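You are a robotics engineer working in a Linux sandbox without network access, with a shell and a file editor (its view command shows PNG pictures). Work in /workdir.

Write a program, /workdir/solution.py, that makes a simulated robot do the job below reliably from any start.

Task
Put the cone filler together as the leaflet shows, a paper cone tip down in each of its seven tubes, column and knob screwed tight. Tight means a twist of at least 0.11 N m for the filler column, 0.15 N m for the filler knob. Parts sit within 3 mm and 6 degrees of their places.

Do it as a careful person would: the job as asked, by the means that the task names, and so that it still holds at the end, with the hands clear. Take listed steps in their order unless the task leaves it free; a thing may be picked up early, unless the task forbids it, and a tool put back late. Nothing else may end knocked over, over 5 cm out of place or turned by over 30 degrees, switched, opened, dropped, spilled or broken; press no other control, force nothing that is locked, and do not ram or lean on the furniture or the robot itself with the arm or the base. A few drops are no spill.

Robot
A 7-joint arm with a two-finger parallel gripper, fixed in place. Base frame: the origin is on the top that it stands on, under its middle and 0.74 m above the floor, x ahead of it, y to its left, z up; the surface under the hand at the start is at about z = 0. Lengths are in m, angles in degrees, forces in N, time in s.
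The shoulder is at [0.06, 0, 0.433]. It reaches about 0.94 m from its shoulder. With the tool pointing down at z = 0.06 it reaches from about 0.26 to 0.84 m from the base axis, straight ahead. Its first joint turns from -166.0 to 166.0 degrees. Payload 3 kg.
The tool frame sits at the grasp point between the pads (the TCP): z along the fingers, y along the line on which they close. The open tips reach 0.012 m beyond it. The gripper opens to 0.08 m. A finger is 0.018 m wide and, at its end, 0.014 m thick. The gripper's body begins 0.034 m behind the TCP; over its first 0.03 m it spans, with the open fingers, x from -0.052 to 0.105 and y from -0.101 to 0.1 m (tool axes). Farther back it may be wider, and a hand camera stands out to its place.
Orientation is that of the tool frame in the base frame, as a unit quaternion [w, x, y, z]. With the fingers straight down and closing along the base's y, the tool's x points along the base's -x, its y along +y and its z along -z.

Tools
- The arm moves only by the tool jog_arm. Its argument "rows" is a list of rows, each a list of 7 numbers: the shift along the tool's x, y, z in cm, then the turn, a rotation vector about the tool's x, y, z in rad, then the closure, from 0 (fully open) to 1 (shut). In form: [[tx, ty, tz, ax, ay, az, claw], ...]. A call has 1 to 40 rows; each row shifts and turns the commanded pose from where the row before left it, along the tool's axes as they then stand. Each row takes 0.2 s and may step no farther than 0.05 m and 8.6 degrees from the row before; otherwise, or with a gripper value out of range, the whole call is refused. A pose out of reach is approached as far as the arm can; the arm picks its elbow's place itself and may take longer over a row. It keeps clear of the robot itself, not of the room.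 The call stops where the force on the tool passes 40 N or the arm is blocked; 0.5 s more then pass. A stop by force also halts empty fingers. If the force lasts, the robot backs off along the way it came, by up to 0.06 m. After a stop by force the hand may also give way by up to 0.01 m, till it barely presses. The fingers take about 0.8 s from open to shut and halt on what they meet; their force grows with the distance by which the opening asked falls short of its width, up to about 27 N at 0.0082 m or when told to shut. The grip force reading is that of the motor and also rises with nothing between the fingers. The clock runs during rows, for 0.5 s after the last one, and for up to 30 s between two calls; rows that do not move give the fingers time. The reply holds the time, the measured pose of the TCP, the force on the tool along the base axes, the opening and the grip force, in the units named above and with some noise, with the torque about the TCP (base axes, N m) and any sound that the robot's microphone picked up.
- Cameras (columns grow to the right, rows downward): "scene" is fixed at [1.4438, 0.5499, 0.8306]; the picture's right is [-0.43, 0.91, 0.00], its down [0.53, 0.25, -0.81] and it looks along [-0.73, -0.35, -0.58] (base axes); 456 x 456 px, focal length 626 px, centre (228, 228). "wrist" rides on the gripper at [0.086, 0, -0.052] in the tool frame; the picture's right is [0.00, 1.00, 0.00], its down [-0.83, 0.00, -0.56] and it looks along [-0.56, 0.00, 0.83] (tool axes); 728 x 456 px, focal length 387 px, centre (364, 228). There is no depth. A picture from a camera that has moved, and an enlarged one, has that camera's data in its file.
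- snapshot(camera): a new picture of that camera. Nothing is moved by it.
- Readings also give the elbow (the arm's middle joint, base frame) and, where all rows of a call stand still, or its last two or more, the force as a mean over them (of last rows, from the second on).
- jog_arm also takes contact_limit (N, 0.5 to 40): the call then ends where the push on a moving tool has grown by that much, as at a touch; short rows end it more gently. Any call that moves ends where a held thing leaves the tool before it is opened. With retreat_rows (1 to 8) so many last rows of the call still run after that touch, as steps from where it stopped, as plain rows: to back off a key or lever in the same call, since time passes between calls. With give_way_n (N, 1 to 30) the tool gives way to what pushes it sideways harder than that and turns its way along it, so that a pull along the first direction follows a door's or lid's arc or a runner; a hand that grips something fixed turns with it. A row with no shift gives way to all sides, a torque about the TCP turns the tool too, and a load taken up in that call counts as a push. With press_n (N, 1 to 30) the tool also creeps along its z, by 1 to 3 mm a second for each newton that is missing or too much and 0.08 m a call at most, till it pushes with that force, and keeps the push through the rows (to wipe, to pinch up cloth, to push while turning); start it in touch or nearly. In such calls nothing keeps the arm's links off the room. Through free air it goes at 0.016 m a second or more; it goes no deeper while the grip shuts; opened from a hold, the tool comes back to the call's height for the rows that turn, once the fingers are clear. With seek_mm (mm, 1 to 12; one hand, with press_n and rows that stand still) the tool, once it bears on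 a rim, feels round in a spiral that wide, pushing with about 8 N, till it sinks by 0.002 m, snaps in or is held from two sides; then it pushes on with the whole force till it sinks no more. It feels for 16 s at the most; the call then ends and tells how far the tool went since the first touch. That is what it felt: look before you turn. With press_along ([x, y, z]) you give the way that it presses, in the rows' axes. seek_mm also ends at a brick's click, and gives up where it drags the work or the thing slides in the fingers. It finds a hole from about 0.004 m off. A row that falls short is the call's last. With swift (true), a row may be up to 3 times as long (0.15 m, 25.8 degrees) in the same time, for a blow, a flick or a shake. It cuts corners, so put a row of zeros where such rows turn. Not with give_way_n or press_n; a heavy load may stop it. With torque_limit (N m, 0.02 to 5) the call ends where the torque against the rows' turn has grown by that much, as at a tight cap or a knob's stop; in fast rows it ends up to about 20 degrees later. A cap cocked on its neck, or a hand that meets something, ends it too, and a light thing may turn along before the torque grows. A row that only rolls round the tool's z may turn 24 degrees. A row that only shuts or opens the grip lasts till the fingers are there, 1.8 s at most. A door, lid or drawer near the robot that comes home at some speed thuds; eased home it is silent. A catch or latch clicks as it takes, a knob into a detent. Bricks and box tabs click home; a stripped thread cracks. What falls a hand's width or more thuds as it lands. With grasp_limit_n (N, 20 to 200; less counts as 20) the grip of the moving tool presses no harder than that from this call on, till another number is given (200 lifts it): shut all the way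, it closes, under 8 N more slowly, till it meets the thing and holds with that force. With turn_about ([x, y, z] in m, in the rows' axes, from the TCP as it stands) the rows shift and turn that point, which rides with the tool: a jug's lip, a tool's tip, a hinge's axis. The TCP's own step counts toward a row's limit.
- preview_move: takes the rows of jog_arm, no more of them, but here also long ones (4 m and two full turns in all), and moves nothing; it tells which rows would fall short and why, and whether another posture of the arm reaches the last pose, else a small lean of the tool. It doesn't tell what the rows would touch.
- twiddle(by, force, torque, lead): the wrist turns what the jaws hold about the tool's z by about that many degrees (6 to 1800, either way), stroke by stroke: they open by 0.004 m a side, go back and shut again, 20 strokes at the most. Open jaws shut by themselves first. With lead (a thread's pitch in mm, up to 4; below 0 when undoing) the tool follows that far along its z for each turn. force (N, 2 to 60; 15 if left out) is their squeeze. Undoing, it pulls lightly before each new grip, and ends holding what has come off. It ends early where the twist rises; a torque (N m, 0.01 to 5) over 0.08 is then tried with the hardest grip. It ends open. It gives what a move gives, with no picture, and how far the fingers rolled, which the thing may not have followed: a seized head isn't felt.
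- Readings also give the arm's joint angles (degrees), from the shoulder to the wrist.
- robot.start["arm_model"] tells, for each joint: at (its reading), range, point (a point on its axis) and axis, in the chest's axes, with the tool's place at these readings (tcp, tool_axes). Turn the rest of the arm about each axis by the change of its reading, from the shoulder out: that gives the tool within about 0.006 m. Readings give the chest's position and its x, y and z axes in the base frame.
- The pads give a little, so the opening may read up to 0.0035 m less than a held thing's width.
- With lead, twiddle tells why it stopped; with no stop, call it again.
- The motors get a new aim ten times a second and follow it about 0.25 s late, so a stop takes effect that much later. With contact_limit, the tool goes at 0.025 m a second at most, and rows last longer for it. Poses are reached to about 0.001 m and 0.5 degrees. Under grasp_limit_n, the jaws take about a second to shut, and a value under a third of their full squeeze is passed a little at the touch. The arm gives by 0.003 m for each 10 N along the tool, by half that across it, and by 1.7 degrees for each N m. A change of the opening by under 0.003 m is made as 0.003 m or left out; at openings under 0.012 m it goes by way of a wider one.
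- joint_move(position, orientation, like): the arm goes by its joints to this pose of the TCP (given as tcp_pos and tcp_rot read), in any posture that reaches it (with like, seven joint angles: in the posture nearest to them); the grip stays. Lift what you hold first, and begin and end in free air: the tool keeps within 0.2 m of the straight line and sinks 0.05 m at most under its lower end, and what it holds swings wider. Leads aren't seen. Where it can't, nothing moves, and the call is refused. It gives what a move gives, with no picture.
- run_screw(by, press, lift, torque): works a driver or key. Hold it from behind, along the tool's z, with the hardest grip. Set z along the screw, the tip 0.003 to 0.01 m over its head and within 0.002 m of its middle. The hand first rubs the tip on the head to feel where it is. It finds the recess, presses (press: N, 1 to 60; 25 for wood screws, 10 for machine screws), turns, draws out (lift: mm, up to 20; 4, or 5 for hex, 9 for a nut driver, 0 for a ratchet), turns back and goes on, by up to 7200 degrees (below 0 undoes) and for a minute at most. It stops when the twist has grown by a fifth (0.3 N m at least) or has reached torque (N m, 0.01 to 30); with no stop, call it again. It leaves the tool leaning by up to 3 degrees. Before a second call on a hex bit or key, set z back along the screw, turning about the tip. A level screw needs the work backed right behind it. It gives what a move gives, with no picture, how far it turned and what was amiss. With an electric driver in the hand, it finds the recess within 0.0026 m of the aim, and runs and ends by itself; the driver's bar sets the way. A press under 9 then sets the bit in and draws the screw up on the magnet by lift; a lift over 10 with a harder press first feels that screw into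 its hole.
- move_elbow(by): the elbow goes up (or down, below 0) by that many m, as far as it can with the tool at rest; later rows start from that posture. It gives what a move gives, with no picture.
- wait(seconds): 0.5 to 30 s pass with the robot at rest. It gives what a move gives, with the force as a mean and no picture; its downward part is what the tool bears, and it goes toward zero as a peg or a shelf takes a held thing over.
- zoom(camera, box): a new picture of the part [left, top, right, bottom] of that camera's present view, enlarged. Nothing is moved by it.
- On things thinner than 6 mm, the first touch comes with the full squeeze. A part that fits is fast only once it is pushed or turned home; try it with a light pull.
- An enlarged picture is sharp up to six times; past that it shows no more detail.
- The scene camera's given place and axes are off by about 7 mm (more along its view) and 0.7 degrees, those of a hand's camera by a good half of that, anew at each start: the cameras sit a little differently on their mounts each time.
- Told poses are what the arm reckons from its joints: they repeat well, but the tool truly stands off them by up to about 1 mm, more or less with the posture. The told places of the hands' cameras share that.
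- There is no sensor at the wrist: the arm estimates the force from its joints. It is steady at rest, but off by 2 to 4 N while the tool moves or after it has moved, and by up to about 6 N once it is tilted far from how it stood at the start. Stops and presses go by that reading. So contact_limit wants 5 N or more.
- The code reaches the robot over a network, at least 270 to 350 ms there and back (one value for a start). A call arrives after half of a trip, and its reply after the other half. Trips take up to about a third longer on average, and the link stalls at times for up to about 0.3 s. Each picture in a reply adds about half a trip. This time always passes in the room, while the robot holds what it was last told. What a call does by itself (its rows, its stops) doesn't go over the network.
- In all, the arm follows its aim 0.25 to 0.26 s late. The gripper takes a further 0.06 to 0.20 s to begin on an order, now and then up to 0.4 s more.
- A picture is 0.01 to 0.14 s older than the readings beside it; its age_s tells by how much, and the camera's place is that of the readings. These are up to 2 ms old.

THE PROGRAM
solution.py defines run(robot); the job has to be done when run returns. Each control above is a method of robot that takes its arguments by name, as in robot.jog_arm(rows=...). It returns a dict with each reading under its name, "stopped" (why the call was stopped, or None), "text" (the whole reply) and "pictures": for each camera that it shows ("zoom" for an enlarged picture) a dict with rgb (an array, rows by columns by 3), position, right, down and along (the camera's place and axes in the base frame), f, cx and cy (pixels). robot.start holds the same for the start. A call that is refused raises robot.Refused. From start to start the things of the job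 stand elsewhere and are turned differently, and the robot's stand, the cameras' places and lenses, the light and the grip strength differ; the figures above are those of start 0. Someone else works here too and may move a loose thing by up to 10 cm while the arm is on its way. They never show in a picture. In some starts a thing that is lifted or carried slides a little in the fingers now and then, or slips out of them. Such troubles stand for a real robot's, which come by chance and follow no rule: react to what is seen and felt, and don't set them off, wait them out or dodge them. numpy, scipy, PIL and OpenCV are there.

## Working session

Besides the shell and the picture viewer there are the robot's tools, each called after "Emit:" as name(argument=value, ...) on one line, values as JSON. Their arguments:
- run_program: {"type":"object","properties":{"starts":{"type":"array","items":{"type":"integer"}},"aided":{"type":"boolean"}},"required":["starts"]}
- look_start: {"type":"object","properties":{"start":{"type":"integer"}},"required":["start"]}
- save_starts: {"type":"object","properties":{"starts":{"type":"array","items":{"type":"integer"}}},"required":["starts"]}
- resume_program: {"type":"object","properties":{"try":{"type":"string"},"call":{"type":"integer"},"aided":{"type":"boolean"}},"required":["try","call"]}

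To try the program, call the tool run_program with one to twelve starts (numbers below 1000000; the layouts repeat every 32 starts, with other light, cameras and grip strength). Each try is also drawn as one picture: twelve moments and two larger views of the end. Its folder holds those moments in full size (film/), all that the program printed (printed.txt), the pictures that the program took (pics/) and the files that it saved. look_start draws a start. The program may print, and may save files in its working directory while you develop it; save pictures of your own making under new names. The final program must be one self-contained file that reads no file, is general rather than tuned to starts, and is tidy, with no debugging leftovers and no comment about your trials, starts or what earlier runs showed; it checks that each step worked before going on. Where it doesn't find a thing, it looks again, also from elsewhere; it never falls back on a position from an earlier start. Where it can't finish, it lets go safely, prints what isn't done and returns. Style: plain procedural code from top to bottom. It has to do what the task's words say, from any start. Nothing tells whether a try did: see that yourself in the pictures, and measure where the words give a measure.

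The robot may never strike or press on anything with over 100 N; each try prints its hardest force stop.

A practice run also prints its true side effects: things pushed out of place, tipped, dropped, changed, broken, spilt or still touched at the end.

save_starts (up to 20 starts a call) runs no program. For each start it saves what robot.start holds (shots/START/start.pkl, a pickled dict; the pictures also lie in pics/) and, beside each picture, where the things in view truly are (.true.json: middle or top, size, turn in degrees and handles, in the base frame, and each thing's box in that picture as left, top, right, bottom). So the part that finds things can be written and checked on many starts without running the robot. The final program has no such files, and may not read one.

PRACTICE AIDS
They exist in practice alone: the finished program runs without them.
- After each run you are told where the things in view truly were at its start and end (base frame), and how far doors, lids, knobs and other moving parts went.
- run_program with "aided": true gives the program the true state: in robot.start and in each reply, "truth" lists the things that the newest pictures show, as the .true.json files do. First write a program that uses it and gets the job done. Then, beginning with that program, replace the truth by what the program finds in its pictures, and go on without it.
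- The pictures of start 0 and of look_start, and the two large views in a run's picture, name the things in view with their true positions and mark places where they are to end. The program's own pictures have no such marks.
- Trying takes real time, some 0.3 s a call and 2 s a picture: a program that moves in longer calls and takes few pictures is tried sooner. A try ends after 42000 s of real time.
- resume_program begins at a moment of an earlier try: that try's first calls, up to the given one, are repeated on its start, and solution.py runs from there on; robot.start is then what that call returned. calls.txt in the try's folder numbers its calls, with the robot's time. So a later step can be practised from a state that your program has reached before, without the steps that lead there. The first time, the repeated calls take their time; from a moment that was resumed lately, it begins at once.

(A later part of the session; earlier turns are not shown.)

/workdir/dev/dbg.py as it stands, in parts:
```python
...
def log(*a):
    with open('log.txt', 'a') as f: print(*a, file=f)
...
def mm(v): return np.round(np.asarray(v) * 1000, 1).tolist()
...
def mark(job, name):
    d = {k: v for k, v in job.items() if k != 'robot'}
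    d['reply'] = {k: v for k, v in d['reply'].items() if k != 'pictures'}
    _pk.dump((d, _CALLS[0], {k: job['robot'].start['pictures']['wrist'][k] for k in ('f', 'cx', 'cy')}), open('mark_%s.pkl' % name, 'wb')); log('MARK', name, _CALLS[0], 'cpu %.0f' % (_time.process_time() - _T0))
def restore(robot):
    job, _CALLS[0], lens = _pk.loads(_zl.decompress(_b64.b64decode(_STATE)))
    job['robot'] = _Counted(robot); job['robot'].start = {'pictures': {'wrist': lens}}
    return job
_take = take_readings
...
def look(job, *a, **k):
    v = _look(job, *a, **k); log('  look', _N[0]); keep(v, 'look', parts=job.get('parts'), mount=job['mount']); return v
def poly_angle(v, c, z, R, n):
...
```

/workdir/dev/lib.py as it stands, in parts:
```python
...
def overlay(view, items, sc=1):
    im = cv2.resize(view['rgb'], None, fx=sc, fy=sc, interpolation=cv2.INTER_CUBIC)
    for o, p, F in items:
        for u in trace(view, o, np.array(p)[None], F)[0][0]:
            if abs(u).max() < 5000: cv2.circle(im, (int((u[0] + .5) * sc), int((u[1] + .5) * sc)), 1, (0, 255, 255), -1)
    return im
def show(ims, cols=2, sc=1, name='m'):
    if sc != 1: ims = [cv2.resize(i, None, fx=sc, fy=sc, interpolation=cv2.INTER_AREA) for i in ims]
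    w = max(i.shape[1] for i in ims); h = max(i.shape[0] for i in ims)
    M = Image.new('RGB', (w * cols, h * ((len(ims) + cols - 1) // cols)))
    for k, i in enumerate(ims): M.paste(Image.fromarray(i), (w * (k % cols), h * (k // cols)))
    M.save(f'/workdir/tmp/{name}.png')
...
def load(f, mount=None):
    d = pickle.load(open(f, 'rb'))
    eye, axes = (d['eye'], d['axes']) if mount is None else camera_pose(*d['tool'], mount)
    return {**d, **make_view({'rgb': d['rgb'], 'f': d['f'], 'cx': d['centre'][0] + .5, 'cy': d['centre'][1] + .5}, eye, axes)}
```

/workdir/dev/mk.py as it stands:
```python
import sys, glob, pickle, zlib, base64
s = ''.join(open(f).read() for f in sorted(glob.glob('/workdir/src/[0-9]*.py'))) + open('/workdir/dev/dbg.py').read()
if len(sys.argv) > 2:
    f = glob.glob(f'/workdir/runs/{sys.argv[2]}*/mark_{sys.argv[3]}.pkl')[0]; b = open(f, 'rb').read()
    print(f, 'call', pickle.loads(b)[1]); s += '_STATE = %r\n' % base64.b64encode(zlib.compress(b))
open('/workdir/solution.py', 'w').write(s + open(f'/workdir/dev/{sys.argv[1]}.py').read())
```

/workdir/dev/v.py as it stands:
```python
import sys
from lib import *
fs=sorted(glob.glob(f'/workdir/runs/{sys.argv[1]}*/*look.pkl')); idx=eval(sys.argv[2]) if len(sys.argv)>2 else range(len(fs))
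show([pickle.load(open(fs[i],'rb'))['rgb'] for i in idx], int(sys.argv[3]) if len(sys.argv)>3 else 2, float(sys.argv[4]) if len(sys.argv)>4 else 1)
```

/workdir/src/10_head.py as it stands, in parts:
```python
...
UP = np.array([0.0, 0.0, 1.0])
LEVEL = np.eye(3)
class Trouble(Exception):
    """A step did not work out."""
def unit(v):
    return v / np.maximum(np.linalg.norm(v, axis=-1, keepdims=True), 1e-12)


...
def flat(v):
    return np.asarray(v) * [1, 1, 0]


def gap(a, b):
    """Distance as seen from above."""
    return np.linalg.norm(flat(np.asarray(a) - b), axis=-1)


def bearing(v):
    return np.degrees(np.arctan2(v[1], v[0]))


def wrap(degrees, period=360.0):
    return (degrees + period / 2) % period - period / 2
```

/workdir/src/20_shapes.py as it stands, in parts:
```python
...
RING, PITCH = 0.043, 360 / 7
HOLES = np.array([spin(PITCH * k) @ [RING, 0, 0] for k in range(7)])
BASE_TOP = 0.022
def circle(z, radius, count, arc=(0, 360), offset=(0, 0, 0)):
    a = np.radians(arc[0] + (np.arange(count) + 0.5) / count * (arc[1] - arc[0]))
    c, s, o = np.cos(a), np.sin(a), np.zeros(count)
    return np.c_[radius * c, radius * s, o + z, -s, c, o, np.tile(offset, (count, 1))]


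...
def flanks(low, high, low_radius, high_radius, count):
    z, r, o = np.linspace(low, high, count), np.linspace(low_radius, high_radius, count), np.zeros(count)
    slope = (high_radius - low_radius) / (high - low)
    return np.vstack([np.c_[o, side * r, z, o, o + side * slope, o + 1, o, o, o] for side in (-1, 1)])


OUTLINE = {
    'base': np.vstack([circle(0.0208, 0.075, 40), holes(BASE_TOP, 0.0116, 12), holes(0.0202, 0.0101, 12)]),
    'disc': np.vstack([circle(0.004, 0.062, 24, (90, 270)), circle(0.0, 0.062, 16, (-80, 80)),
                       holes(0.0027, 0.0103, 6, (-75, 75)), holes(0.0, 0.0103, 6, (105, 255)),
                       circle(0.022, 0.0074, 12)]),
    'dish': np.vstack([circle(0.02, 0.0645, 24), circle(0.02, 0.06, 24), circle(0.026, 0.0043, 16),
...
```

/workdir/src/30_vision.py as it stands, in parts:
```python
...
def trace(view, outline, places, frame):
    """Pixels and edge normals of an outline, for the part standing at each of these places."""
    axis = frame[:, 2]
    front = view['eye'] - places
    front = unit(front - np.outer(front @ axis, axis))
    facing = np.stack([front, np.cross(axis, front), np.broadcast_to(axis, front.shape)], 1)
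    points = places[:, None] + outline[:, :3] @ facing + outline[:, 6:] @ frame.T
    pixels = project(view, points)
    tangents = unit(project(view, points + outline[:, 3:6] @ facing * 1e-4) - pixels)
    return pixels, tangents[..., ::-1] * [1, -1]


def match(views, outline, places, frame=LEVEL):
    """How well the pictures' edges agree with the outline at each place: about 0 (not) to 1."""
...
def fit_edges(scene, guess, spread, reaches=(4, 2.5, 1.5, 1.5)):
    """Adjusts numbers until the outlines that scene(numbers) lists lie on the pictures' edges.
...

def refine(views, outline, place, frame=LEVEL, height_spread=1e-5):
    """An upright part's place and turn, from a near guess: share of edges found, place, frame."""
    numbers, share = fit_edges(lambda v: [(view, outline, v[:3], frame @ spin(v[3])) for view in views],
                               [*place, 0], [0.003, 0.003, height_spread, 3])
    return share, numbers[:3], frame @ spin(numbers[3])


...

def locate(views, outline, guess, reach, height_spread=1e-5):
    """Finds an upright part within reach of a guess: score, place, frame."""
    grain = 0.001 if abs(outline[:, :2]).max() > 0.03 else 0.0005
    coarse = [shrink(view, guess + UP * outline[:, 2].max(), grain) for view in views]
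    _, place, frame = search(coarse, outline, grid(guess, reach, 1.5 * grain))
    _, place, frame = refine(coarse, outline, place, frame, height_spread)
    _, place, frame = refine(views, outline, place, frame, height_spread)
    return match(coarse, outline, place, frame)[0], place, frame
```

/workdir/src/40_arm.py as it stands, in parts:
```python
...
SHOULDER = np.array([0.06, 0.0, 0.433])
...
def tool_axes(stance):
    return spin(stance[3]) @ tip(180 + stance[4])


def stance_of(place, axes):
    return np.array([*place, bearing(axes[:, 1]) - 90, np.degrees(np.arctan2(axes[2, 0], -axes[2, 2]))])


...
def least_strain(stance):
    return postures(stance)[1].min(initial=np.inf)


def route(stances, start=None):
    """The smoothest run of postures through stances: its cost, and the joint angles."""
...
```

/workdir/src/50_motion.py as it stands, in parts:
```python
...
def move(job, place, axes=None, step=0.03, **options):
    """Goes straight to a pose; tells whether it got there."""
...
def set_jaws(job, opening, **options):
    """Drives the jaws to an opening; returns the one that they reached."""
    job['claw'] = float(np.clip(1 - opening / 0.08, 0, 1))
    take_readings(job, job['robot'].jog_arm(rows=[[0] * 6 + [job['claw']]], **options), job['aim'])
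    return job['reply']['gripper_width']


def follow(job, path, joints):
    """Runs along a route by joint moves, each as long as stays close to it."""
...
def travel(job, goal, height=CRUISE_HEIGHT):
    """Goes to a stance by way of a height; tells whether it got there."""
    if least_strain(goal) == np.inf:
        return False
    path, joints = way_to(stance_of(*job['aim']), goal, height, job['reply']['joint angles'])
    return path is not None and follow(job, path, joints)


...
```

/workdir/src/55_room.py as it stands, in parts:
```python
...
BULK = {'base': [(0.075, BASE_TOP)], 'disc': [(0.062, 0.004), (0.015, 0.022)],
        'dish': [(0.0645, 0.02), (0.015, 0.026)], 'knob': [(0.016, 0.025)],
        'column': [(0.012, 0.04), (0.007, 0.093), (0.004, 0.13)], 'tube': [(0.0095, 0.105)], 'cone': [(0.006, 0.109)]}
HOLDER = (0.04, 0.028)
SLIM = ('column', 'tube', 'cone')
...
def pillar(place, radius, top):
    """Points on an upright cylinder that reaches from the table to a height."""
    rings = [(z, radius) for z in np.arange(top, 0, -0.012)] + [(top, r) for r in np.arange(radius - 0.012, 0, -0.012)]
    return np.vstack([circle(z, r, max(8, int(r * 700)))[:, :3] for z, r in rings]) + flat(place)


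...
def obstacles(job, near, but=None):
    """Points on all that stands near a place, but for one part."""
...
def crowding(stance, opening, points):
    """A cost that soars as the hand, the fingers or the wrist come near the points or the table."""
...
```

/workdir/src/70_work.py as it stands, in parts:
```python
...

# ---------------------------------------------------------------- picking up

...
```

```bash
cd /workdir && grep -E 'RES|TEXT' runs/016*/log.txt | cut -c1-200
```

```text
RES 0.022 0.05 -5.9 [-0.09, 0.03, -0.16] stopped in row 5: the torque grew by the amount asked; the commanded pose is now the measured one
RES 0.022 0.1 -40.0 [-0.27, 0.03, -0.19] None
RES 0.022 0.15 -39.8 [-0.01, 0.09, -0.21] None
RES 0.022 0.2 -40.1 [-0.08, 0.22, -0.12] None
RES 0.022 0.3 -39.8 [-0.07, 0.16, 0.0] None
RES 0.0 0.05 -1.0 [-0.12, -0.06, -0.26] stopped in row 2: the torque grew by the amount asked; the commanded pose is now the measured one
RES 0.0 0.1 -4.6 [-0.1, 0.07, -0.12] stopped in row 3: the torque grew by the amount asked; the commanded pose is now the measured one
RES 0.0 0.15 -9.1 [0.03, 0.06, -0.21] stopped in row 5: the torque grew by the amount asked; the commanded pose is now the measured one
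RES 0.0 0.2 -8.4 [0.11, -0.01, -0.29] stopped in row 6: the torque grew by the amount asked; the commanded pose is now the measured one
RES 0.0 0.3 -12.9 [-0.04, -0.02, -0.18] stopped in row 7: the torque grew by the amount asked; the commanded pose is now the measured one
```

```bash
cd /workdir && cat > dev/x9.py <<'EOF'
def run(robot):
    job = restore(robot); robot = job['robot']
    base = job['parts'][0]
    def meas():
        v = look(job, job['place'] - UP * .06, 1.3)
        sc, p, F = locate([v], OUTLINE['base'], base['place'], 0.004, 0.001)
        log('RES base', round(sc, 2), mm(p), round(bearing(F[:, 0]) % PITCH, 1), poly_angle(v, p + UP * .022, 0.04, 0.0121, 8))
    s = np.array([0.0701, -0.5299, 0.1200, -60, 0]); q = route([s])[1][0]
    for grip, lim, step in ((0, .2, 1), (0, .3, 1), (0, .4, 2), (0, .5, 2), (0, .7, 2), (0, .2, 6), (0, .3, 6), (0.022, .1, 6), (0.022, .15, 6), (0.011, .15, 2), (0.011, .25, 2)):
            set_jaws(job, 0.022)
            follow(job, [stance_of(*job['aim']), s], [job['reply']['joint angles'], q])
            if lim in (.2, .7): meas()
            if grip < 0.02: set_jaws(job, grip)
            r = robot.jog_arm(rows=[[0, 0, 0, 0, 0, np.radians(step), job['claw']]] * min(40, 60 // step), torque_limit=lim); _take(job, r)
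            log('RES', grip, lim, step, round(stance_of(job['place'], job['axes'])[3] + 60, 1), r['moment'], r['finger_force'], r['stopped'])
    set_jaws(job, 0.022); meas()
    mark(job, 'hard')
EOF
python3 dev/mk.py x9 016 hard
```

```text
/workdir/runs/016_start1/mark_hard.pkl call 182
```

Emit:
resume_program(try="016_start1", call=182)

```text
start 1: the program ran to its end; ended at 574 s after 47 calls; force stops 0; side effects: none; picture: runs/017_start1/film.png
truly, at the start (base frame, m): filler base middle [0.07, -0.529, 0.017], turned 13.0 degrees; guide disc middle [-0.017, -0.754, 0.011], turned -25.0 degrees; cone tube middle [0.196, -0.81, 0.059], turned 98.0 degrees; paper cone middle [0.254, -0.393, 0.061], turned 92.0 degrees; cone tube middle [0.19, -0.768, 0.059], turned 98.0 degrees; paper cone middle [0.252, -0.351, 0.061], turned 92.0 degrees; cone tube middle [0.184, -0.726, 0.059], turned 98.0 degrees; paper cone middle [0.25, -0.309, 0.061], turned 92.0 degrees; cone tube middle [0.179, -0.685, 0.059], turned 98.0 degrees; paper cone middle [0.249, -0.267, 0.061], turned 92.0 degrees; cone tube middle [0.143, -0.796, 0.059], turned 98.0 degrees; paper cone middle [0.203, -0.374, 0.061], turned 92.0 degrees; cone tube middle [0.138, -0.754, 0.059], turned 98.0 degrees; paper cone middle [0.201, -0.332, 0.061], turned 92.0 degrees; cone tube middle [0.132, -0.712, 0.059], turned 98.0 degrees; paper cone middle [0.2, -0.29, 0.061], turned 92.0 degrees
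truly, at the end (base frame, m): filler base middle [0.07, -0.529, 0.017], turned 13.0 degrees; guide disc middle [-0.017, -0.754, 0.011], turned -25.0 degrees; cone tube middle [0.196, -0.81, 0.059], turned 98.0 degrees; paper cone middle [0.254, -0.393, 0.061], turned 92.0 degrees; cone tube middle [0.19, -0.768, 0.059], turned 98.0 degrees; paper cone middle [0.252, -0.351, 0.061], turned 92.0 degrees; cone tube middle [0.184, -0.726, 0.059], turned 98.0 degrees; paper cone middle [0.25, -0.309, 0.061], turned 92.0 degrees; cone tube middle [0.179, -0.685, 0.059], turned 98.0 degrees; paper cone middle [0.249, -0.267, 0.061], turned 92.0 degrees; cone tube middle [0.143, -0.796, 0.059], turned 98.0 degrees; paper cone middle [0.203, -0.374, 0.061], turned 92.0 degrees; cone tube middle [0.138, -0.754, 0.059], turned 98.0 degrees; paper cone middle [0.201, -0.332, 0.061], turned 92.0 degrees; cone tube middle [0.132, -0.712, 0.059], turned 98.0 degrees; paper cone middle [0.2, -0.29, 0.061], turned 92.0 degrees
```

```bash
cd /workdir && grep -E 'RES|TEXT' runs/017*/log.txt | cut -c1-110
```

```text
RES base 0.81 [70.4, -530.1, 0.3] 51.4 (np.float64(21.5), 0.71)
RES 0 0.2 1 -14.8 [-0.14, -0.06, -0.18] 34.6 stopped in row 17: the torque grew by the amount asked; the comma
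RES 0 0.3 1 -39.7 [-0.03, -0.18, -0.09] 35.1 None
RES 0 0.4 2 -59.9 [-0.09, -0.16, -0.17] 35.4 None
RES 0 0.5 2 -59.7 [-0.23, 0.07, -0.11] 34.8 None
RES base 0.81 [70.1, -530.3, 0.4] 51.4 (np.float64(21.0), 0.7)
RES 0 0.7 2 -59.7 [-0.08, -0.1, -0.05] 34.6 None
RES base 0.81 [70.1, -530.3, 0.5] 51.4 (np.float64(20.0), 0.72)
RES 0 0.2 6 -7.2 [-0.08, -0.05, -0.2] 34.6 stopped in row 3: the torque grew by the amount asked; the commande
RES 0 0.3 6 -59.9 [-0.08, -0.21, -0.11] 34.7 None
RES 0.022 0.1 6 -60.1 [-0.21, -0.15, -0.19] 0.0 None
RES 0.022 0.15 6 -60.2 [-0.02, -0.1, -0.22] 0.0 None
RES 0.011 0.15 2 -59.7 [0.05, -0.17, -0.03] 19.8 None
RES 0.011 0.25 2 -59.9 [-0.03, -0.13, -0.15] 21.0 None
RES base 0.81 [70.1, -529.9, 0.3] 51.4 (np.float64(20.5), 0.71)
```

```bash
cd /workdir && python3 - <<'EOF'
s=open('src/70_work.py').read()
s=s[:s.index("# ---------------------------------------------------------------- picking up")].rstrip()+"\n"
open('src/70_work.py','w').write(s)
s=open('src/30_vision.py').read()
s=s.replace("def refine(views, outline, place, frame=LEVEL, height_spread=1e-5)","def refine(views, outline, place, frame=LEVEL, height_spread=3e-4)").replace("def locate(views, outline, guess, reach, height_spread=1e-5)","def locate(views, outline, guess, reach, height_spread=3e-4)")
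open('src/30_vision.py','w').write(s)
EOF
cat > src/75_pick.py <<'EOF'


# ---------------------------------------------------------------- picking up

# Height of the grip over the part's foot, the part's width there, and the opening on the way in.
GRIP = {'column': (0.0975, 0.014, 0.03), 'disc': (0.0185, 0.03, 0.045), 'tube': (0.1, 0.019, 0.028),
        'cone': (0.104, 0.0115, 0.022), 'dish': (0.0245, 0.03, 0.045), 'knob': (0.02, 0.031, 0.044)}
# Height of the part's foot when it is let go on the filler, and the opening that lets it go.
RELEASE = {'column': (0.028, 0.022), 'disc': (0.103, 0.04), 'tube': (0.016, 0.024),
           'cone': (0.03, 0.02), 'dish': (0.11, 0.04), 'knob': (0.135, 0.04)}
LEANS = (0, 7, 14, 21, 28, 35, -7, -14, -21)
ENLARGE = {'base': 1.0, 'disc': 1.0, 'dish': 1.0, 'column': 1.4, 'tube': 1.5, 'cone': 1.5, 'knob': 1.7}
SURE = {'base': 0.45, 'disc': 0.5, 'dish': 0.5, 'column': 0.5, 'tube': 0.5, 'cone': 0.55, 'knob': 0.7}


def raised(stance, height):
    return stance + [0, 0, height, 0, 0]


def ranked_stances(points, place, opening, lean, headings=None):
    """Stances with the tool at a place, and their costs: the roomiest and easiest first."""
    radial = bearing(place - SHOULDER)
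    headings = radial + np.arange(-180, 180, 12) if headings is None else headings
    stances = [np.array([*place, heading, lean]) for heading in headings]
    costs = [crowding(s, opening, points) + abs(wrap(s[3] - radial)) / 180 for s in stances]
    return [(costs[k], stances[k]) for k in np.argsort(costs) if costs[k] < np.inf]


def grip_stances(job, part, seat):
    """Ways to take a part, with a lean that also suits its seat on the filler: the best first."""
    kind, options = part['kind'], []
    height, _, opening = GRIP[kind]
    here, there = obstacles(job, part['place'], part), obstacles(job, seat, part)
    for lean in (0,) if kind in ('column', 'knob') else LEANS:
        ends = ranked_stances(there, flat(seat) + UP * (RELEASE[kind][0] + height), RELEASE[kind][1], lean)
        lift = 0 if kind in SLIM else 0.007 * np.sin(np.radians(abs(lean)))
        options += [(cost + ends[0][0] + abs(lean) / 10 + min(least_strain(raised(stance, 0.06)), 50), stance)
                    for cost, stance in ranked_stances(here, part['place'] + UP * (height + lift), opening, lean)[:5] if ends]
    options.sort(key=lambda option: option[0])
    log('grips', [(round(c, 1), s[3:].round().tolist()) for c, s in options[:3]])
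    return [stance for _, stance in options]


def sight(job, part, reach):
    """Looks for a part close to where it was; tells whether it is there."""
    kind = part['kind']
    view = look(job, part['place'] + UP * (GRIP[kind][0] * 0.8), ENLARGE[kind])
    score, place, frame = locate([view], OUTLINE[kind], part['place'], reach, 0.001)
    log('sight', kind, round(score, 2), mm(place - part['place']), mm(place))
    if score > SURE[kind]:
        part['place'], part['frame'] = place, frame
    return score > SURE[kind]


def pick_up(job, part, seat):
    kind = part['kind']
    height, width, opening = GRIP[kind]
    set_jaws(job, opening)
    for stance in grip_stances(job, part, seat)[:6]:
        if travel(job, raised(stance, 0.07)):
            break
    else:
        raise Trouble(f'the {kind} is out of reach')
    offset = stance[:3] - part['place']
    if not sight(job, part, 0.015):
        raise Trouble(f'the {kind} is not where it was')
    top = part['place'][2] + BULK[kind][-1][1]
    move(job, flat(part['place']) + UP * (top + 0.024))
    if not sight(job, part, 0.004):
        raise Trouble(f'the {kind} is not where it was')
    if not move(job, part['place'] + offset, step=0.004, contact_limit=8):
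        raise Trouble(f'the hand met something on its way down to the {kind}')
    reached = set_jaws(job, job.get('squeeze', 0.0105) if kind == 'cone' else 0.0)
    if not width - 0.004 < reached < width + 0.003:
        raise Trouble(f'the jaws missed the {kind}')
    if kind in SLIM:
        job['fixed'] = np.vstack([job['fixed'], pillar(part['place'], *HOLDER)])
    part.update(state='held', offset=job['axes'].T @ (part['place'] - job['place']) * [1, 0, 1],
                turn=job['axes'].T @ part['frame'])
    job['held'] = part
    move(job, job['aim'][0] + UP * 0.035, step=0.01)


def held_pose(job, tool=None):
    """Place and frame of the part in the hand."""
    place, axes = tool or (job['place'], job['axes'])
    return place + axes @ job['held']['offset'], axes @ job['held']['turn']


def fit_held(job, view):
    held = job['held']
    place, axes = view['tool']

    def pose(v):
        swing = turn(v[3:6])
        return v[:3] + swing @ held['offset'], swing @ held['turn']

    def scene(v):
        offset, frame = pose(v)
        return [(view, OUTLINE[held['kind']], place + axes @ offset, axes @ frame)]

    v, share = fit_edges(scene, np.zeros(6), [0.002, 0.0005, 0.002, 0.005, 0.03, 0.01], (6, 4, 2.5, 1.5))
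    held['offset'], held['turn'] = pose(v)
    log('held', mm(v[:3]), np.degrees(v[3:]).round(2), round(share, 2), 'offset', mm(held['offset']), 'score', match([view], OUTLINE[held['kind']], *held_pose(job, view['tool'])).round(2))
    return share


# ---------------------------------------------------------------- putting down

def held_lean(job):
    x, _, z = job['held']['turn'][:, 2]
    return np.degrees(np.arctan2(x, -z))


def holding(job, foot, heading):
    """The tool's pose that has the held part upright with its foot at a place."""
    axes = tool_axes([0, 0, 0, heading, held_lean(job)])
    axes = turn(np.cross(axes @ job['held']['turn'][:, 2], UP)) @ axes
    return foot - axes @ job['held']['offset'], axes


def lined_up(job, frame):
    """The headings at which the held part's holes lie over those of a frame."""
    axes = holding(job, np.zeros(3), 0)[1]
    return bearing(frame[:, 0]) - bearing(axes @ job['held']['turn'][:, 0]) + np.arange(7) * PITCH


def carry(job, seat, height, frame=None):
    """Brings the held part upright to a height over its seat; returns the hand's heading."""
    kind = job['held']['kind']
    place = flat(seat) + UP * holding(job, UP * RELEASE[kind][0], 0)[0][2]
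    options = ranked_stances(obstacles(job, seat), place, RELEASE[kind][1], held_lean(job),
                             None if frame is None else lined_up(job, frame))
    log('ends', [(round(c, 1), s[3:].round().tolist()) for c, s in options[:3]])
    for _, stance in options[:4]:
        if travel(job, stance_of(*holding(job, flat(seat) + UP * height, stance[3]))):
            return stance[3]
    raise Trouble(f'the {kind} could not be brought to the filler')
EOF
cat > dev/x9.py <<'EOF'
def run(robot):
    job = restore(robot); robot = job['robot']
    base = job['parts'][0]; col = job['held']
    for p in job['parts']:
        if p['kind'] == 'disc': p['place'][2] = 0
    col.update(state='set', place=base['place'] + UP * BASE_TOP); job['held'] = None
    move(job, job['aim'][0] + UP * 0.05)
    part = next(p for p in job['parts'] if p['kind'] == 'disc')
    pick_up(job, part, base['place'])
    h = carry(job, base['place'], 0.165, base['frame'])
    v = look(job); fit_held(job, v)
    sc, p, F = locate([v], OUTLINE['base'], base['place'], 0.004); log('base', sc, mm(p), bearing(F[:, 0]) % PITCH)
    hs = lined_up(job, base['frame']); h = hs[abs(wrap(hs - h)).argmin()]
    move(job, *holding(job, flat(base['place']) + UP * 0.158, h))
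    mark(job, 'disc_over')
    move(job, *holding(job, flat(base['place']) + UP * 0.12, h), step=0.004, contact_limit=6)
    v = look(job); fit_held(job, v)
    move(job, *holding(job, flat(base['place']) + UP * 0.103, h), step=0.003, contact_limit=6)
    set_jaws(job, 0.04)
    move(job, job['aim'][0] + UP * 0.05)
    v = look(job)
    sc, p, F = locate([v], OUTLINE['disc'], flat(base['place']) + UP * 0.062, 0.004, 0.003); log('disc', sc, mm(p), bearing(F[:, 0]) % PITCH, bearing(base['frame'][:, 0]) % PITCH)
    part.update(state='set', place=p, frame=F); job['held'] = None
    mark(job, 'disc')
EOF
python3 dev/mk.py x9 017 hard
```

```text
/workdir/runs/017_start1/mark_hard.pkl call 229
```

Emit:
resume_program(try="017_start1", call=229)

```text
start 1: the program ran to its end; ended at 610 s after 23 calls; force stops 0; side effects: none; picture: runs/018_start1/film.png
truly, at the start (base frame, m): filler base middle [0.07, -0.529, 0.017], turned 13.0 degrees; guide disc middle [-0.017, -0.754, 0.011], turned -25.0 degrees; cone tube middle [0.196, -0.81, 0.059], turned 98.0 degrees; paper cone middle [0.254, -0.393, 0.061], turned 92.0 degrees; cone tube middle [0.19, -0.768, 0.059], turned 98.0 degrees; paper cone middle [0.252, -0.351, 0.061], turned 92.0 degrees; cone tube middle [0.184, -0.726, 0.059], turned 98.0 degrees; paper cone middle [0.25, -0.309, 0.061], turned 92.0 degrees; cone tube middle [0.179, -0.685, 0.059], turned 98.0 degrees; paper cone middle [0.249, -0.267, 0.061], turned 92.0 degrees; cone tube middle [0.143, -0.796, 0.059], turned 98.0 degrees; paper cone middle [0.203, -0.374, 0.061], turned 92.0 degrees; cone tube middle [0.138, -0.754, 0.059], turned 98.0 degrees; paper cone middle [0.201, -0.332, 0.061], turned 92.0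 degrees; cone tube middle [0.132, -0.712, 0.059], turned 98.0 degrees; paper cone middle [0.2, -0.29, 0.061], turned 92.0 degrees
truly, at the end (base frame, m): filler base middle [0.07, -0.529, 0.017], turned 13.0 degrees; guide disc middle [0.07, -0.529, 0.073], turned 66.0 degrees; cone tube middle [0.196, -0.81, 0.059], turned 98.0 degrees; paper cone middle [0.254, -0.393, 0.061], turned 92.0 degrees; cone tube middle [0.19, -0.768, 0.059], turned 98.0 degrees; paper cone middle [0.252, -0.351, 0.061], turned 92.0 degrees; cone tube middle [0.184, -0.726, 0.059], turned 98.0 degrees; paper cone middle [0.25, -0.309, 0.061], turned 92.0 degrees; cone tube middle [0.179, -0.685, 0.059], turned 98.0 degrees; paper cone middle [0.249, -0.267, 0.061], turned 92.0 degrees; cone tube middle [0.143, -0.796, 0.059], turned 98.0 degrees; paper cone middle [0.203, -0.374, 0.061], turned 92.0 degrees; cone tube middle [0.138, -0.754, 0.059], turned 98.0 degrees; paper cone middle [0.201, -0.332, 0.061], turned 92.0 degrees; cone tube middle [0.132, -0.712, 0.059], turned 98.0 degrees; paper cone middle [0.2, -0.29, 0.061], turned 92.0 degrees
```

```bash
cd /workdir && grep -v look runs/018*/log.txt | cut -c1-190;  cd dev; python3 v.py 018 "[1,2,3,4]" 2
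```

```text
  #230 jog_ t576 [70.3, -529.9, 170.0, -119.9, -0.2] q [-71, 25, -17, 131, 16, 26, 20] F [-1.1, 0.7, -3.9] M [-0.08, -0.17, -0.21] w 0.0225 0.1  
  #231 jog_ t577 [70.2, -530.1, 169.8, -119.9, -0.1] q [-71, 25, -17, 130, 16, 26, 20] F [-1.1, 0.6, -3.8] M [-0.09, -0.18, -0.23] w 0.0456 0.0  
grips [(np.float64(8.9), [-192.0, 35.0]), (np.float64(9.0), [-204.0, 35.0]), (np.float64(9.2), [-216.0, 35.0])]
  #232 join t580 [70.3, -528.7, 279.7, -119.9, -0.2] q [-83, 9, -6, 131, 2, 39, 30] F [-0.9, -0.1, -1.5] M [-0.04, -0.19, -0.25] w 0.0456 0.0  
  #233 join t582 [-16.9, -755.3, 279.6, -191.8, 35.1] q [-108, 50, 8, 69, 32, 66, 74] F [-0.1, 2.0, -0.1] M [0.07, -0.14, -0.27] w 0.0456 0.1  
  #234 join t584 [-17.8, -755.5, 92.8, -191.7, 35.0] q [-110, 71, 14, 59, 27, 56, 69] F [0.2, 1.3, 0.6] M [-0.07, 0.07, -0.28] w 0.0456 0.0  
sight disc 0.81 [-1.0, -0.0, 1.7] [-18.0, -755.1, 1.7]
  #236 jog_ t586 [-17.9, -755.7, 48.4, -191.7, 35.0] q [-110, 78, 13, 52, 27, 56, 69] F [-1.1, 0.7, -1.0] M [-0.11, -0.31, -0.33] w 0.0456 0.1  
sight disc 0.72 [0.2, -0.1, 0.5] [-17.8, -755.2, 2.2]
  #238 jog_ t589 [-18.1, -754.7, 24.6, -191.7, 34.9] q [-109, 83, 13, 47, 27, 57, 69] F [-0.4, 1.7, 0.4] M [-0.03, -0.26, -0.23] w 0.0456 0.0  
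  #239 jog_ t591 [-18.0, -755.2, 24.2, -191.8, 35.0] q [-109, 83, 13, 46, 27, 57, 69] F [0.6, 1.0, 0.6] M [-0.08, -0.1, -0.32] w 0.0288 35.0  
  #240 jog_ t592 [-17.6, -754.9, 58.8, -191.8, 35.0] q [-110, 76, 13, 55, 28, 56, 69] F [-0.2, 1.9, -2.8] M [-0.18, -0.21, -0.3] w 0.0288 35.4  
ends [(np.float64(2.8), [258.0, 35.0]), (np.float64(2.9), [309.0, 35.0]), (np.float64(3.2), [206.0, 35.0])]
  #241 join t594 [-18.1, -754.9, 280.3, -191.6, 34.9] q [-105, 50, 2, 68, 36, 68, 73] F [0.7, 0.6, -2.3] M [-0.02, -0.2, -0.5] w 0.0288 35.2  
  #242 join t596 [57.8, -562.0, 277.6, -115.0, 34.9] q [-99, 33, 6, 94, 9, 87, 19] F [-1.0, 0.4, -3.2] M [0.1, -0.21, -0.27] w 0.0288 34.7  
  #243 join t598 [69.8, -530.8, 247.6, -102.2, 35.1] q [-91, 31, 0, 101, 6, 83, 8] F [0.2, -0.8, -1.9] M [0.05, -0.05, -0.12] w 0.0288 34.9  
  #244 join t599 [70.1, -530.5, 186.9, -102.2, 35.1] q [-92, 37, 1, 101, 6, 77, 8] F [-0.2, 0.3, -3.0] M [0.01, -0.04, 0.02] w 0.0288 35.2  
held [0.2, -0.4, 0.9] [-0.09 -0.35 -0.03] 0.56 offset [-12.4, -0.4, 19.0] score [0.7]
base 0.08593702374560172 [68.2, -531.4, -0.1] 48.88347710967828
  #246 jog_ t601 [71.2, -531.5, 180.8, -102.3, 35.5] q [-92, 38, 1, 100, 6, 77, 8] F [0.6, -0.3, -1.6] M [-0.09, -0.06, 0.09] w 0.0288 34.5  
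MARK disc_over 246 cpu 2
  #247 jog_ t604 [70.5, -531.9, 142.9, -102.2, 35.3] q [-92, 42, 1, 99, 6, 74, 8] F [0.3, 0.8, -1.9] M [-0.08, 0.09, -0.02] w 0.0288 35.1  
held [-0.6, -0.1, -0.2] [0.01 1.45 0.15] 0.51 offset [-12.5, -0.5, 19.1] score [0.69]
  #249 jog_ t607 [69.9, -530.3, 125.4, -102.3, 34.1] q [-91, 43, 0, 100, 6, 70, 7] F [-1.3, 0.7, -1.4] M [-0.09, -0.19, -0.07] w 0.0288 35.7  
  #250 jog_ t608 [69.9, -530.3, 125.6, -102.3, 34.1] q [-91, 43, 0, 100, 6, 70, 7] F [-1.3, 0.7, -0.7] M [-0.08, -0.19, -0.08] w 0.0397 0.1  
  #251 jog_ t609 [71.0, -530.5, 175.8, -102.3, 33.7] q [-91, 37, 0, 102, 6, 74, 8] F [0.7, 0.2, -4.0] M [0.08, -0.03, -0.21] w 0.0397 0.1  
disc 0.7583782572687006 [70.6, -529.3, 63.3] 1.5306870472086032 51.38543733583304
MARK disc 252 cpu 2
```

View /workdir/tmp/m.png

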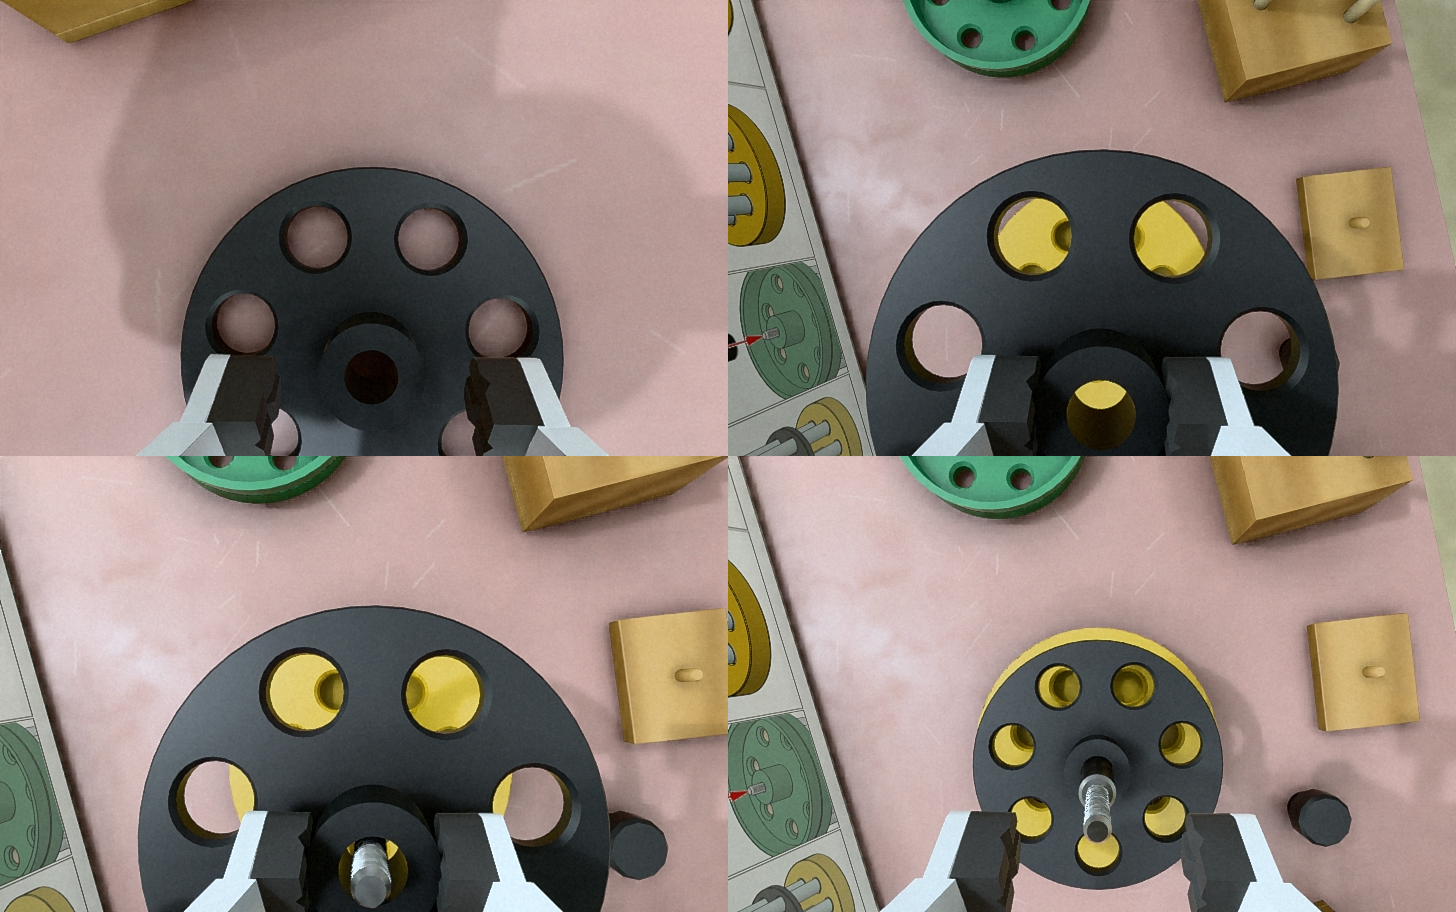

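```bash
cd /workdir && cat >> src/75_pick.py <<'EOF'


def lower(job, foot, heading, step=0.003):
    """Lowers the held part until its foot is at a place or it meets something twice; returns what is left."""
    for _ in range(2):
        if move(job, *holding(job, foot, heading), step=step, contact_limit=6):
            return 0.0
        left = held_pose(job)[0][2] - foot[2]
        move(job, job['aim'][0] + UP * 0.002)
    return left
EOF
cat > dev/x9.py <<'EOF'
def run(robot):
    job = restore(robot); robot = job['robot']
    base = job['parts'][0]; disc = next(p for p in job['parts'] if p['kind'] == 'disc')
    for k in range(7):
        part = min((p for p in job['parts'] if p['kind'] == 'tube' and p['state'] == 'loose'), key=lambda p: gap(p['place'], base['place']))
        seat = base['place'] + base['frame'] @ HOLES[k]
        pick_up(job, part, seat)
        h = carry(job, seat, 0.165)
        v = look(job, job['place'] - UP * 0.08, 1.2); fit_held(job, v)
        def mouth():
            sc, p, F = locate([v], OUTLINE['disc'], disc['place'], 0.004, 0.001); log('disc', round(sc, 2), mm(p), round(bearing(F[:, 0]) % PITCH, 1))
            m = p + HOLES @ F.T
            return flat(m[gap(m, seat).argmin()])
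        m = mouth()
        move(job, *holding(job, m + UP * 0.075, h))
        v = look(job, job['place'] - UP * 0.08, 1.2); fit_held(job, v); m = mouth()
        log('foot', mm(held_pose(job, v['tool'])[0] - m), 'seat', mm(seat - m))
        move(job, *holding(job, m + UP * 0.071, h))
        log('left', lower(job, m + UP * 0.055, h))
        move(job, *holding(job, flat(seat) + UP * 0.028, h))
        log('left', lower(job, flat(seat) + UP * 0.016, h))
        set_jaws(job, 0.024)
        move(job, job['aim'][0] + UP * 0.06)
        v = look(job, flat(seat) + UP * 0.1, 1.3)
        sc, p, F = locate([v], OUTLINE['tube'], flat(seat) + UP * 0.008, 0.005, 0.003); log('TUBE', round(sc, 2), mm(p - seat))
        part.update(state='set', place=flat(seat) + UP * 0.008); job['held'] = None
        mark(job, 'tube%d' % k)
EOF
python3 dev/mk.py x9 018 disc
```

```text
/workdir/runs/018_start1/mark_disc.pkl call 252
```

Emit:
resume_program(try="018_start1", call=252)

```text
start 1: the program crashed; ended at 664 s after 37 calls; force stops 1, the hardest at 57 N; side effects: none; picture: runs/019_start1/film.png
truly, at the start (base frame, m): filler base middle [0.07, -0.529, 0.017], turned 13.0 degrees; guide disc middle [-0.017, -0.754, 0.011], turned -25.0 degrees; cone tube middle [0.196, -0.81, 0.059], turned 98.0 degrees; paper cone middle [0.254, -0.393, 0.061], turned 92.0 degrees; cone tube middle [0.19, -0.768, 0.059], turned 98.0 degrees; paper cone middle [0.252, -0.351, 0.061], turned 92.0 degrees; cone tube middle [0.184, -0.726, 0.059], turned 98.0 degrees; paper cone middle [0.25, -0.309, 0.061], turned 92.0 degrees; cone tube middle [0.179, -0.685, 0.059], turned 98.0 degrees; paper cone middle [0.249, -0.267, 0.061], turned 92.0 degrees; cone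 tube middle [0.143, -0.796, 0.059], turned 98.0 degrees; paper cone middle [0.203, -0.374, 0.061], turned 92.0 degrees; cone tube middle [0.138, -0.754, 0.059], turned 98.0 degrees; paper cone middle [0.201, -0.332, 0.061], turned 92.0 degrees; cone tube middle [0.132, -0.712, 0.059], turned 98.0 degrees; paper cone middle [0.2, -0.29, 0.061], turned 92.0 degrees
truly, at the end (base frame, m): filler base middle [0.07, -0.529, 0.017], turned 13.0 degrees; guide disc middle [0.069, -0.529, 0.073], turned 64.0 degrees; cone tube middle [0.196, -0.81, 0.059], turned 98.0 degrees; paper cone middle [0.254, -0.393, 0.061], turned 92.0 degrees; cone tube middle [0.19, -0.768, 0.059], turned 98.0 degrees; paper cone middle [0.252, -0.351, 0.061], turned 92.0 degrees; cone tube middle [0.184, -0.726, 0.059], turned 98.0 degrees; paper cone middle [0.25, -0.309, 0.061], turned 92.0 degrees; cone tube middle [0.11, -0.531, 0.073], turned 15.0 degrees; paper cone middle [0.249, -0.267, 0.061], turned 92.0 degrees; cone tube middle [0.143, -0.796, 0.059], turned 98.0 degrees; paper cone middle [0.203, -0.374, 0.061], turned 92.0 degrees; cone tube middle [0.138, -0.754, 0.059], turned 98.0 degrees; paper cone middle [0.201, -0.332, 0.061], turned 92.0 degrees; cone tube middle [0.132, -0.712, 0.059], turned 98.0 degrees; paper cone middle [0.2, -0.29, 0.061], turned 92.0 degrees
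Traceback (most recent call last):
  File "solution.py", line 876, in run
    pick_up(job, part, seat)
    ~~~~~~~^^^^^^^^^^^^^^^^^
  File "solution.py", line 739, in pick_up
    raise Trouble(f'the {kind} is not where it was')
<run_path>.Trouble: the tube is not where it was
```

```bash
cd /workdir && grep -E '^[a-zA-Z]|NOT|REF|TEXT' runs/019*/log.txt | sed 's/np.float64//g' | cut -c1-150;  cd dev; python3 v.py 019 "[2,3,-2,-1]" 2
```

```text
grips [((5.4), [76.0, 14.0]), ((5.4), [-104.0, 14.0]), ((5.5), [-104.0, -14.0])]
sight tube 0.67 [-0.3, -0.0, 2.5] [179.3, -687.2, 8.5]
sight tube 0.61 [0.0, -0.2, -0.4] [179.3, -687.3, 8.1]
ends [((2.4), [-0.0, 14.0]), ((2.5), [-12.0, 14.0]), ((2.7), [12.0, 14.0])]
held [-3.0, -0.2, 3.2] [-0.16  3.92 -0.14] 0.7 offset [-20.0, 0.1, 101.2] score [0.51]
disc 0.86 [71.3, -529.7, 63.1] 1.7
held [-2.0, -0.0, 1.3] [-0.49 -0.13 -0.35] 0.73 offset [-22.2, 1.1, 102.4] score [0.68]
disc 0.71 [70.8, -530.0, 63.0] 1.7
foot [2.3, 1.5, 72.5] seat [-0.6, -1.8, 0.1]
  #271 jog_ t640 [109.8, -528.2, 165.8, -0.3, 10.2] q [-82, 25, -2, 130, -21, 28, -65] F [-0.1, -0.8, 2.7] M [0.04, -0.11, 0.01] w 0.0174 35.6 NOT sto
  #273 jog_ t643 [109.8, -528.1, 165.8, -0.3, 10.2] q [-82, 25, -2, 130, -21, 28, -65] F [-0.6, -1.4, 0.7] M [0.16, -0.13, -0.11] w 0.0174 35.0 NOT st
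left 0.006056116108433644
  #275 jog_ t645 [109.1, -532.5, 165.6, -0.2, 10.1] q [-82, 25, -2, 128, -20, 28, -66] F [-0.4, 2.7, 4.2] M [0.02, 0.12, -0.07] w 0.0176 34.6 NOT stop
  #276 jog_ t647 [109.1, -532.8, 165.7, -0.2, 10.0] q [-82, 25, -2, 129, -20, 28, -66] F [0.0, 1.1, 0.8] M [-0.1, 0.04, -0.06] w 0.0176 35.0 NOT stopp
  #278 jog_ t649 [109.7, -532.1, 165.7, -0.2, 10.1] q [-82, 25, -2, 129, -20, 28, -66] F [0.4, -0.2, -0.1] M [-0.02, 0.01, -0.01] w 0.0176 35.1 NOT st
left 0.04496304303069028
TUBE 0.08 [-3.6, 5.6, 8.7]
MARK tube0 282 cpu 2
grips [((5.7), [-72.0, -21.0]), ((5.8), [-60.0, -21.0]), ((6.3), [-48.0, -21.0])]
sight tube 0.58 [-1.1, 3.1, 2.4] [131.2, -711.3, 8.4]
sight tube 0.45 [-0.2, -0.3, -1.1] [131.0, -711.6, 7.3]
```

View /workdir/tmp/m.png

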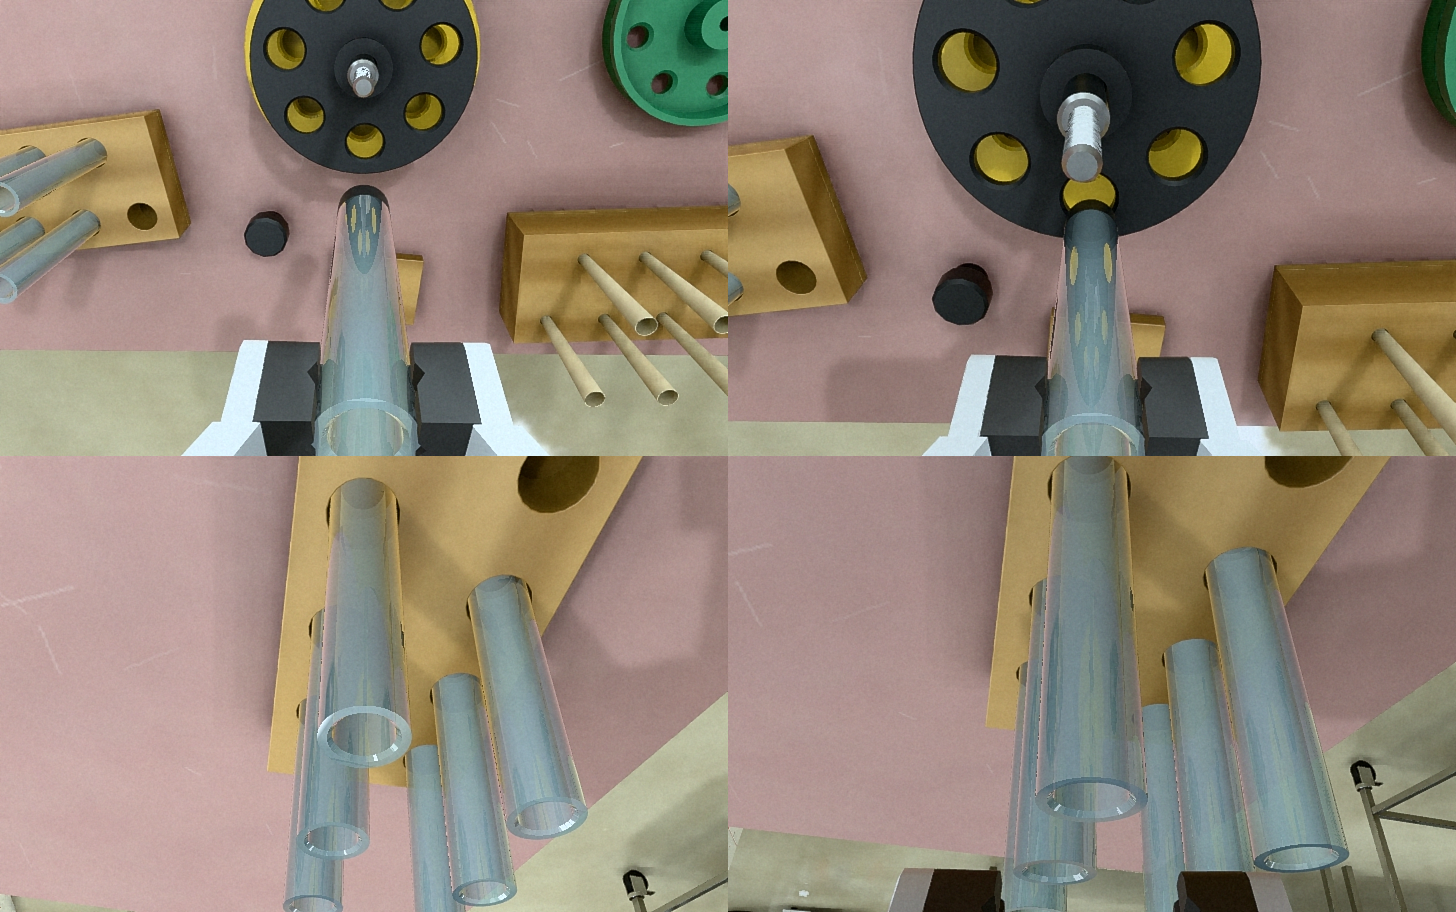

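```bash
cd /workdir && python3 - <<'EOF'
s=open('src/30_vision.py').read()
s=s.replace("""    front = view['eye'] - places
    front = unit(front - np.outer(front @ axis, axis))
    facing = np.stack([front, np.cross(axis, front), np.broadcast_to(axis, front.shape)], 1)
    points = places[:, None] + outline[:, :3] @ facing + outline[:, 6:] @ frame.T
""","""    front = view['eye'] - places
    front = front - np.outer(front @ axis, axis)
    facing = np.stack([unit(front), np.cross(axis, unit(front)), np.broadcast_to(axis, front.shape)], 1)
    sine = np.minimum(abs(outline[:, 1] * outline[:, 5]) / (np.linalg.norm(front, axis=1)[:, None] + 1e-9), 0.6)
    widened = outline[:, :3] * np.stack([1 + 0 * sine, (1 - sine ** 2) ** -0.5, 1 + 0 * sine], -1)
    points = places[:, None] + widened @ facing + outline[:, 6:] @ frame.T
""")
open('src/30_vision.py','w').write(s)
s=open('src/20_shapes.py').read()
s+='''# In the hand, slim parts show their whole length.
HELD_OUTLINE = {
    **OUTLINE,
    'tube': np.vstack([circle(0.105, 0.0095, 14, (-100, 100)), circle(0.105, 0.007, 14, (-100, 100)),
                       flanks(0.003, 0.08, 0.0095, 0.0095, 14), circle(0.0005, 0.0095, 20, (-75, 75))]),
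}
'''
open('src/20_shapes.py','w').write(s)
EOF
cat > dev/t6.py <<'EOF'
from lib import *
fs=sorted(glob.glob('../runs/019_start1/*look.pkl')); ims=[]
v=load(fs[2]); h=next(p for p in v['parts'] if p['state']=='held')
for f in fs[2:4]:
    v=load(f); place,axes=v['tool']; O=HELD_OUTLINE['tube']
    def pose(x):
        sw=turn(x[3:6]); return place+axes@(x[:3]+sw@h['offset']), axes@sw@h['turn']
    x,share=fit_edges(lambda x:[(v,O,*pose(x))],np.zeros(6),[.002,.0005,.002,.005,.03,.01],(6,4,2.5,1.5))
    print(x[:3]*1e3,np.degrees(x[3:]),share,match([v],O,*pose(x)),match([v],O,*pose(x*0)), axes.T@(pose(x)[0]-place)*1e3, h['offset']*1e3)
    ims+= [overlay(v,[(O,*pose(y))],2)[300:,520:940] for y in (x*0,x)]
show(ims,4)
EOF
cd dev; python3 t6.py
```

```text
[-5.7694174  -0.19914335  4.25795591] [-0.31651779  0.94443756 -0.30508248] 0.8421052631578947 [0.7527982] [0.3702141] [-27.76712349   0.45721342 101.28170905] [-23.5957108   -0.          96.64978522]
[-0.97779833 -0.33240495  0.93301905] [-0.28030726 -0.47825073 -0.28467559] 0.7777777777777778 [0.56722845] [0.30179398] [-25.37794594   0.25917994  97.38104327] [-23.5957108   -0.          96.64978522]
```

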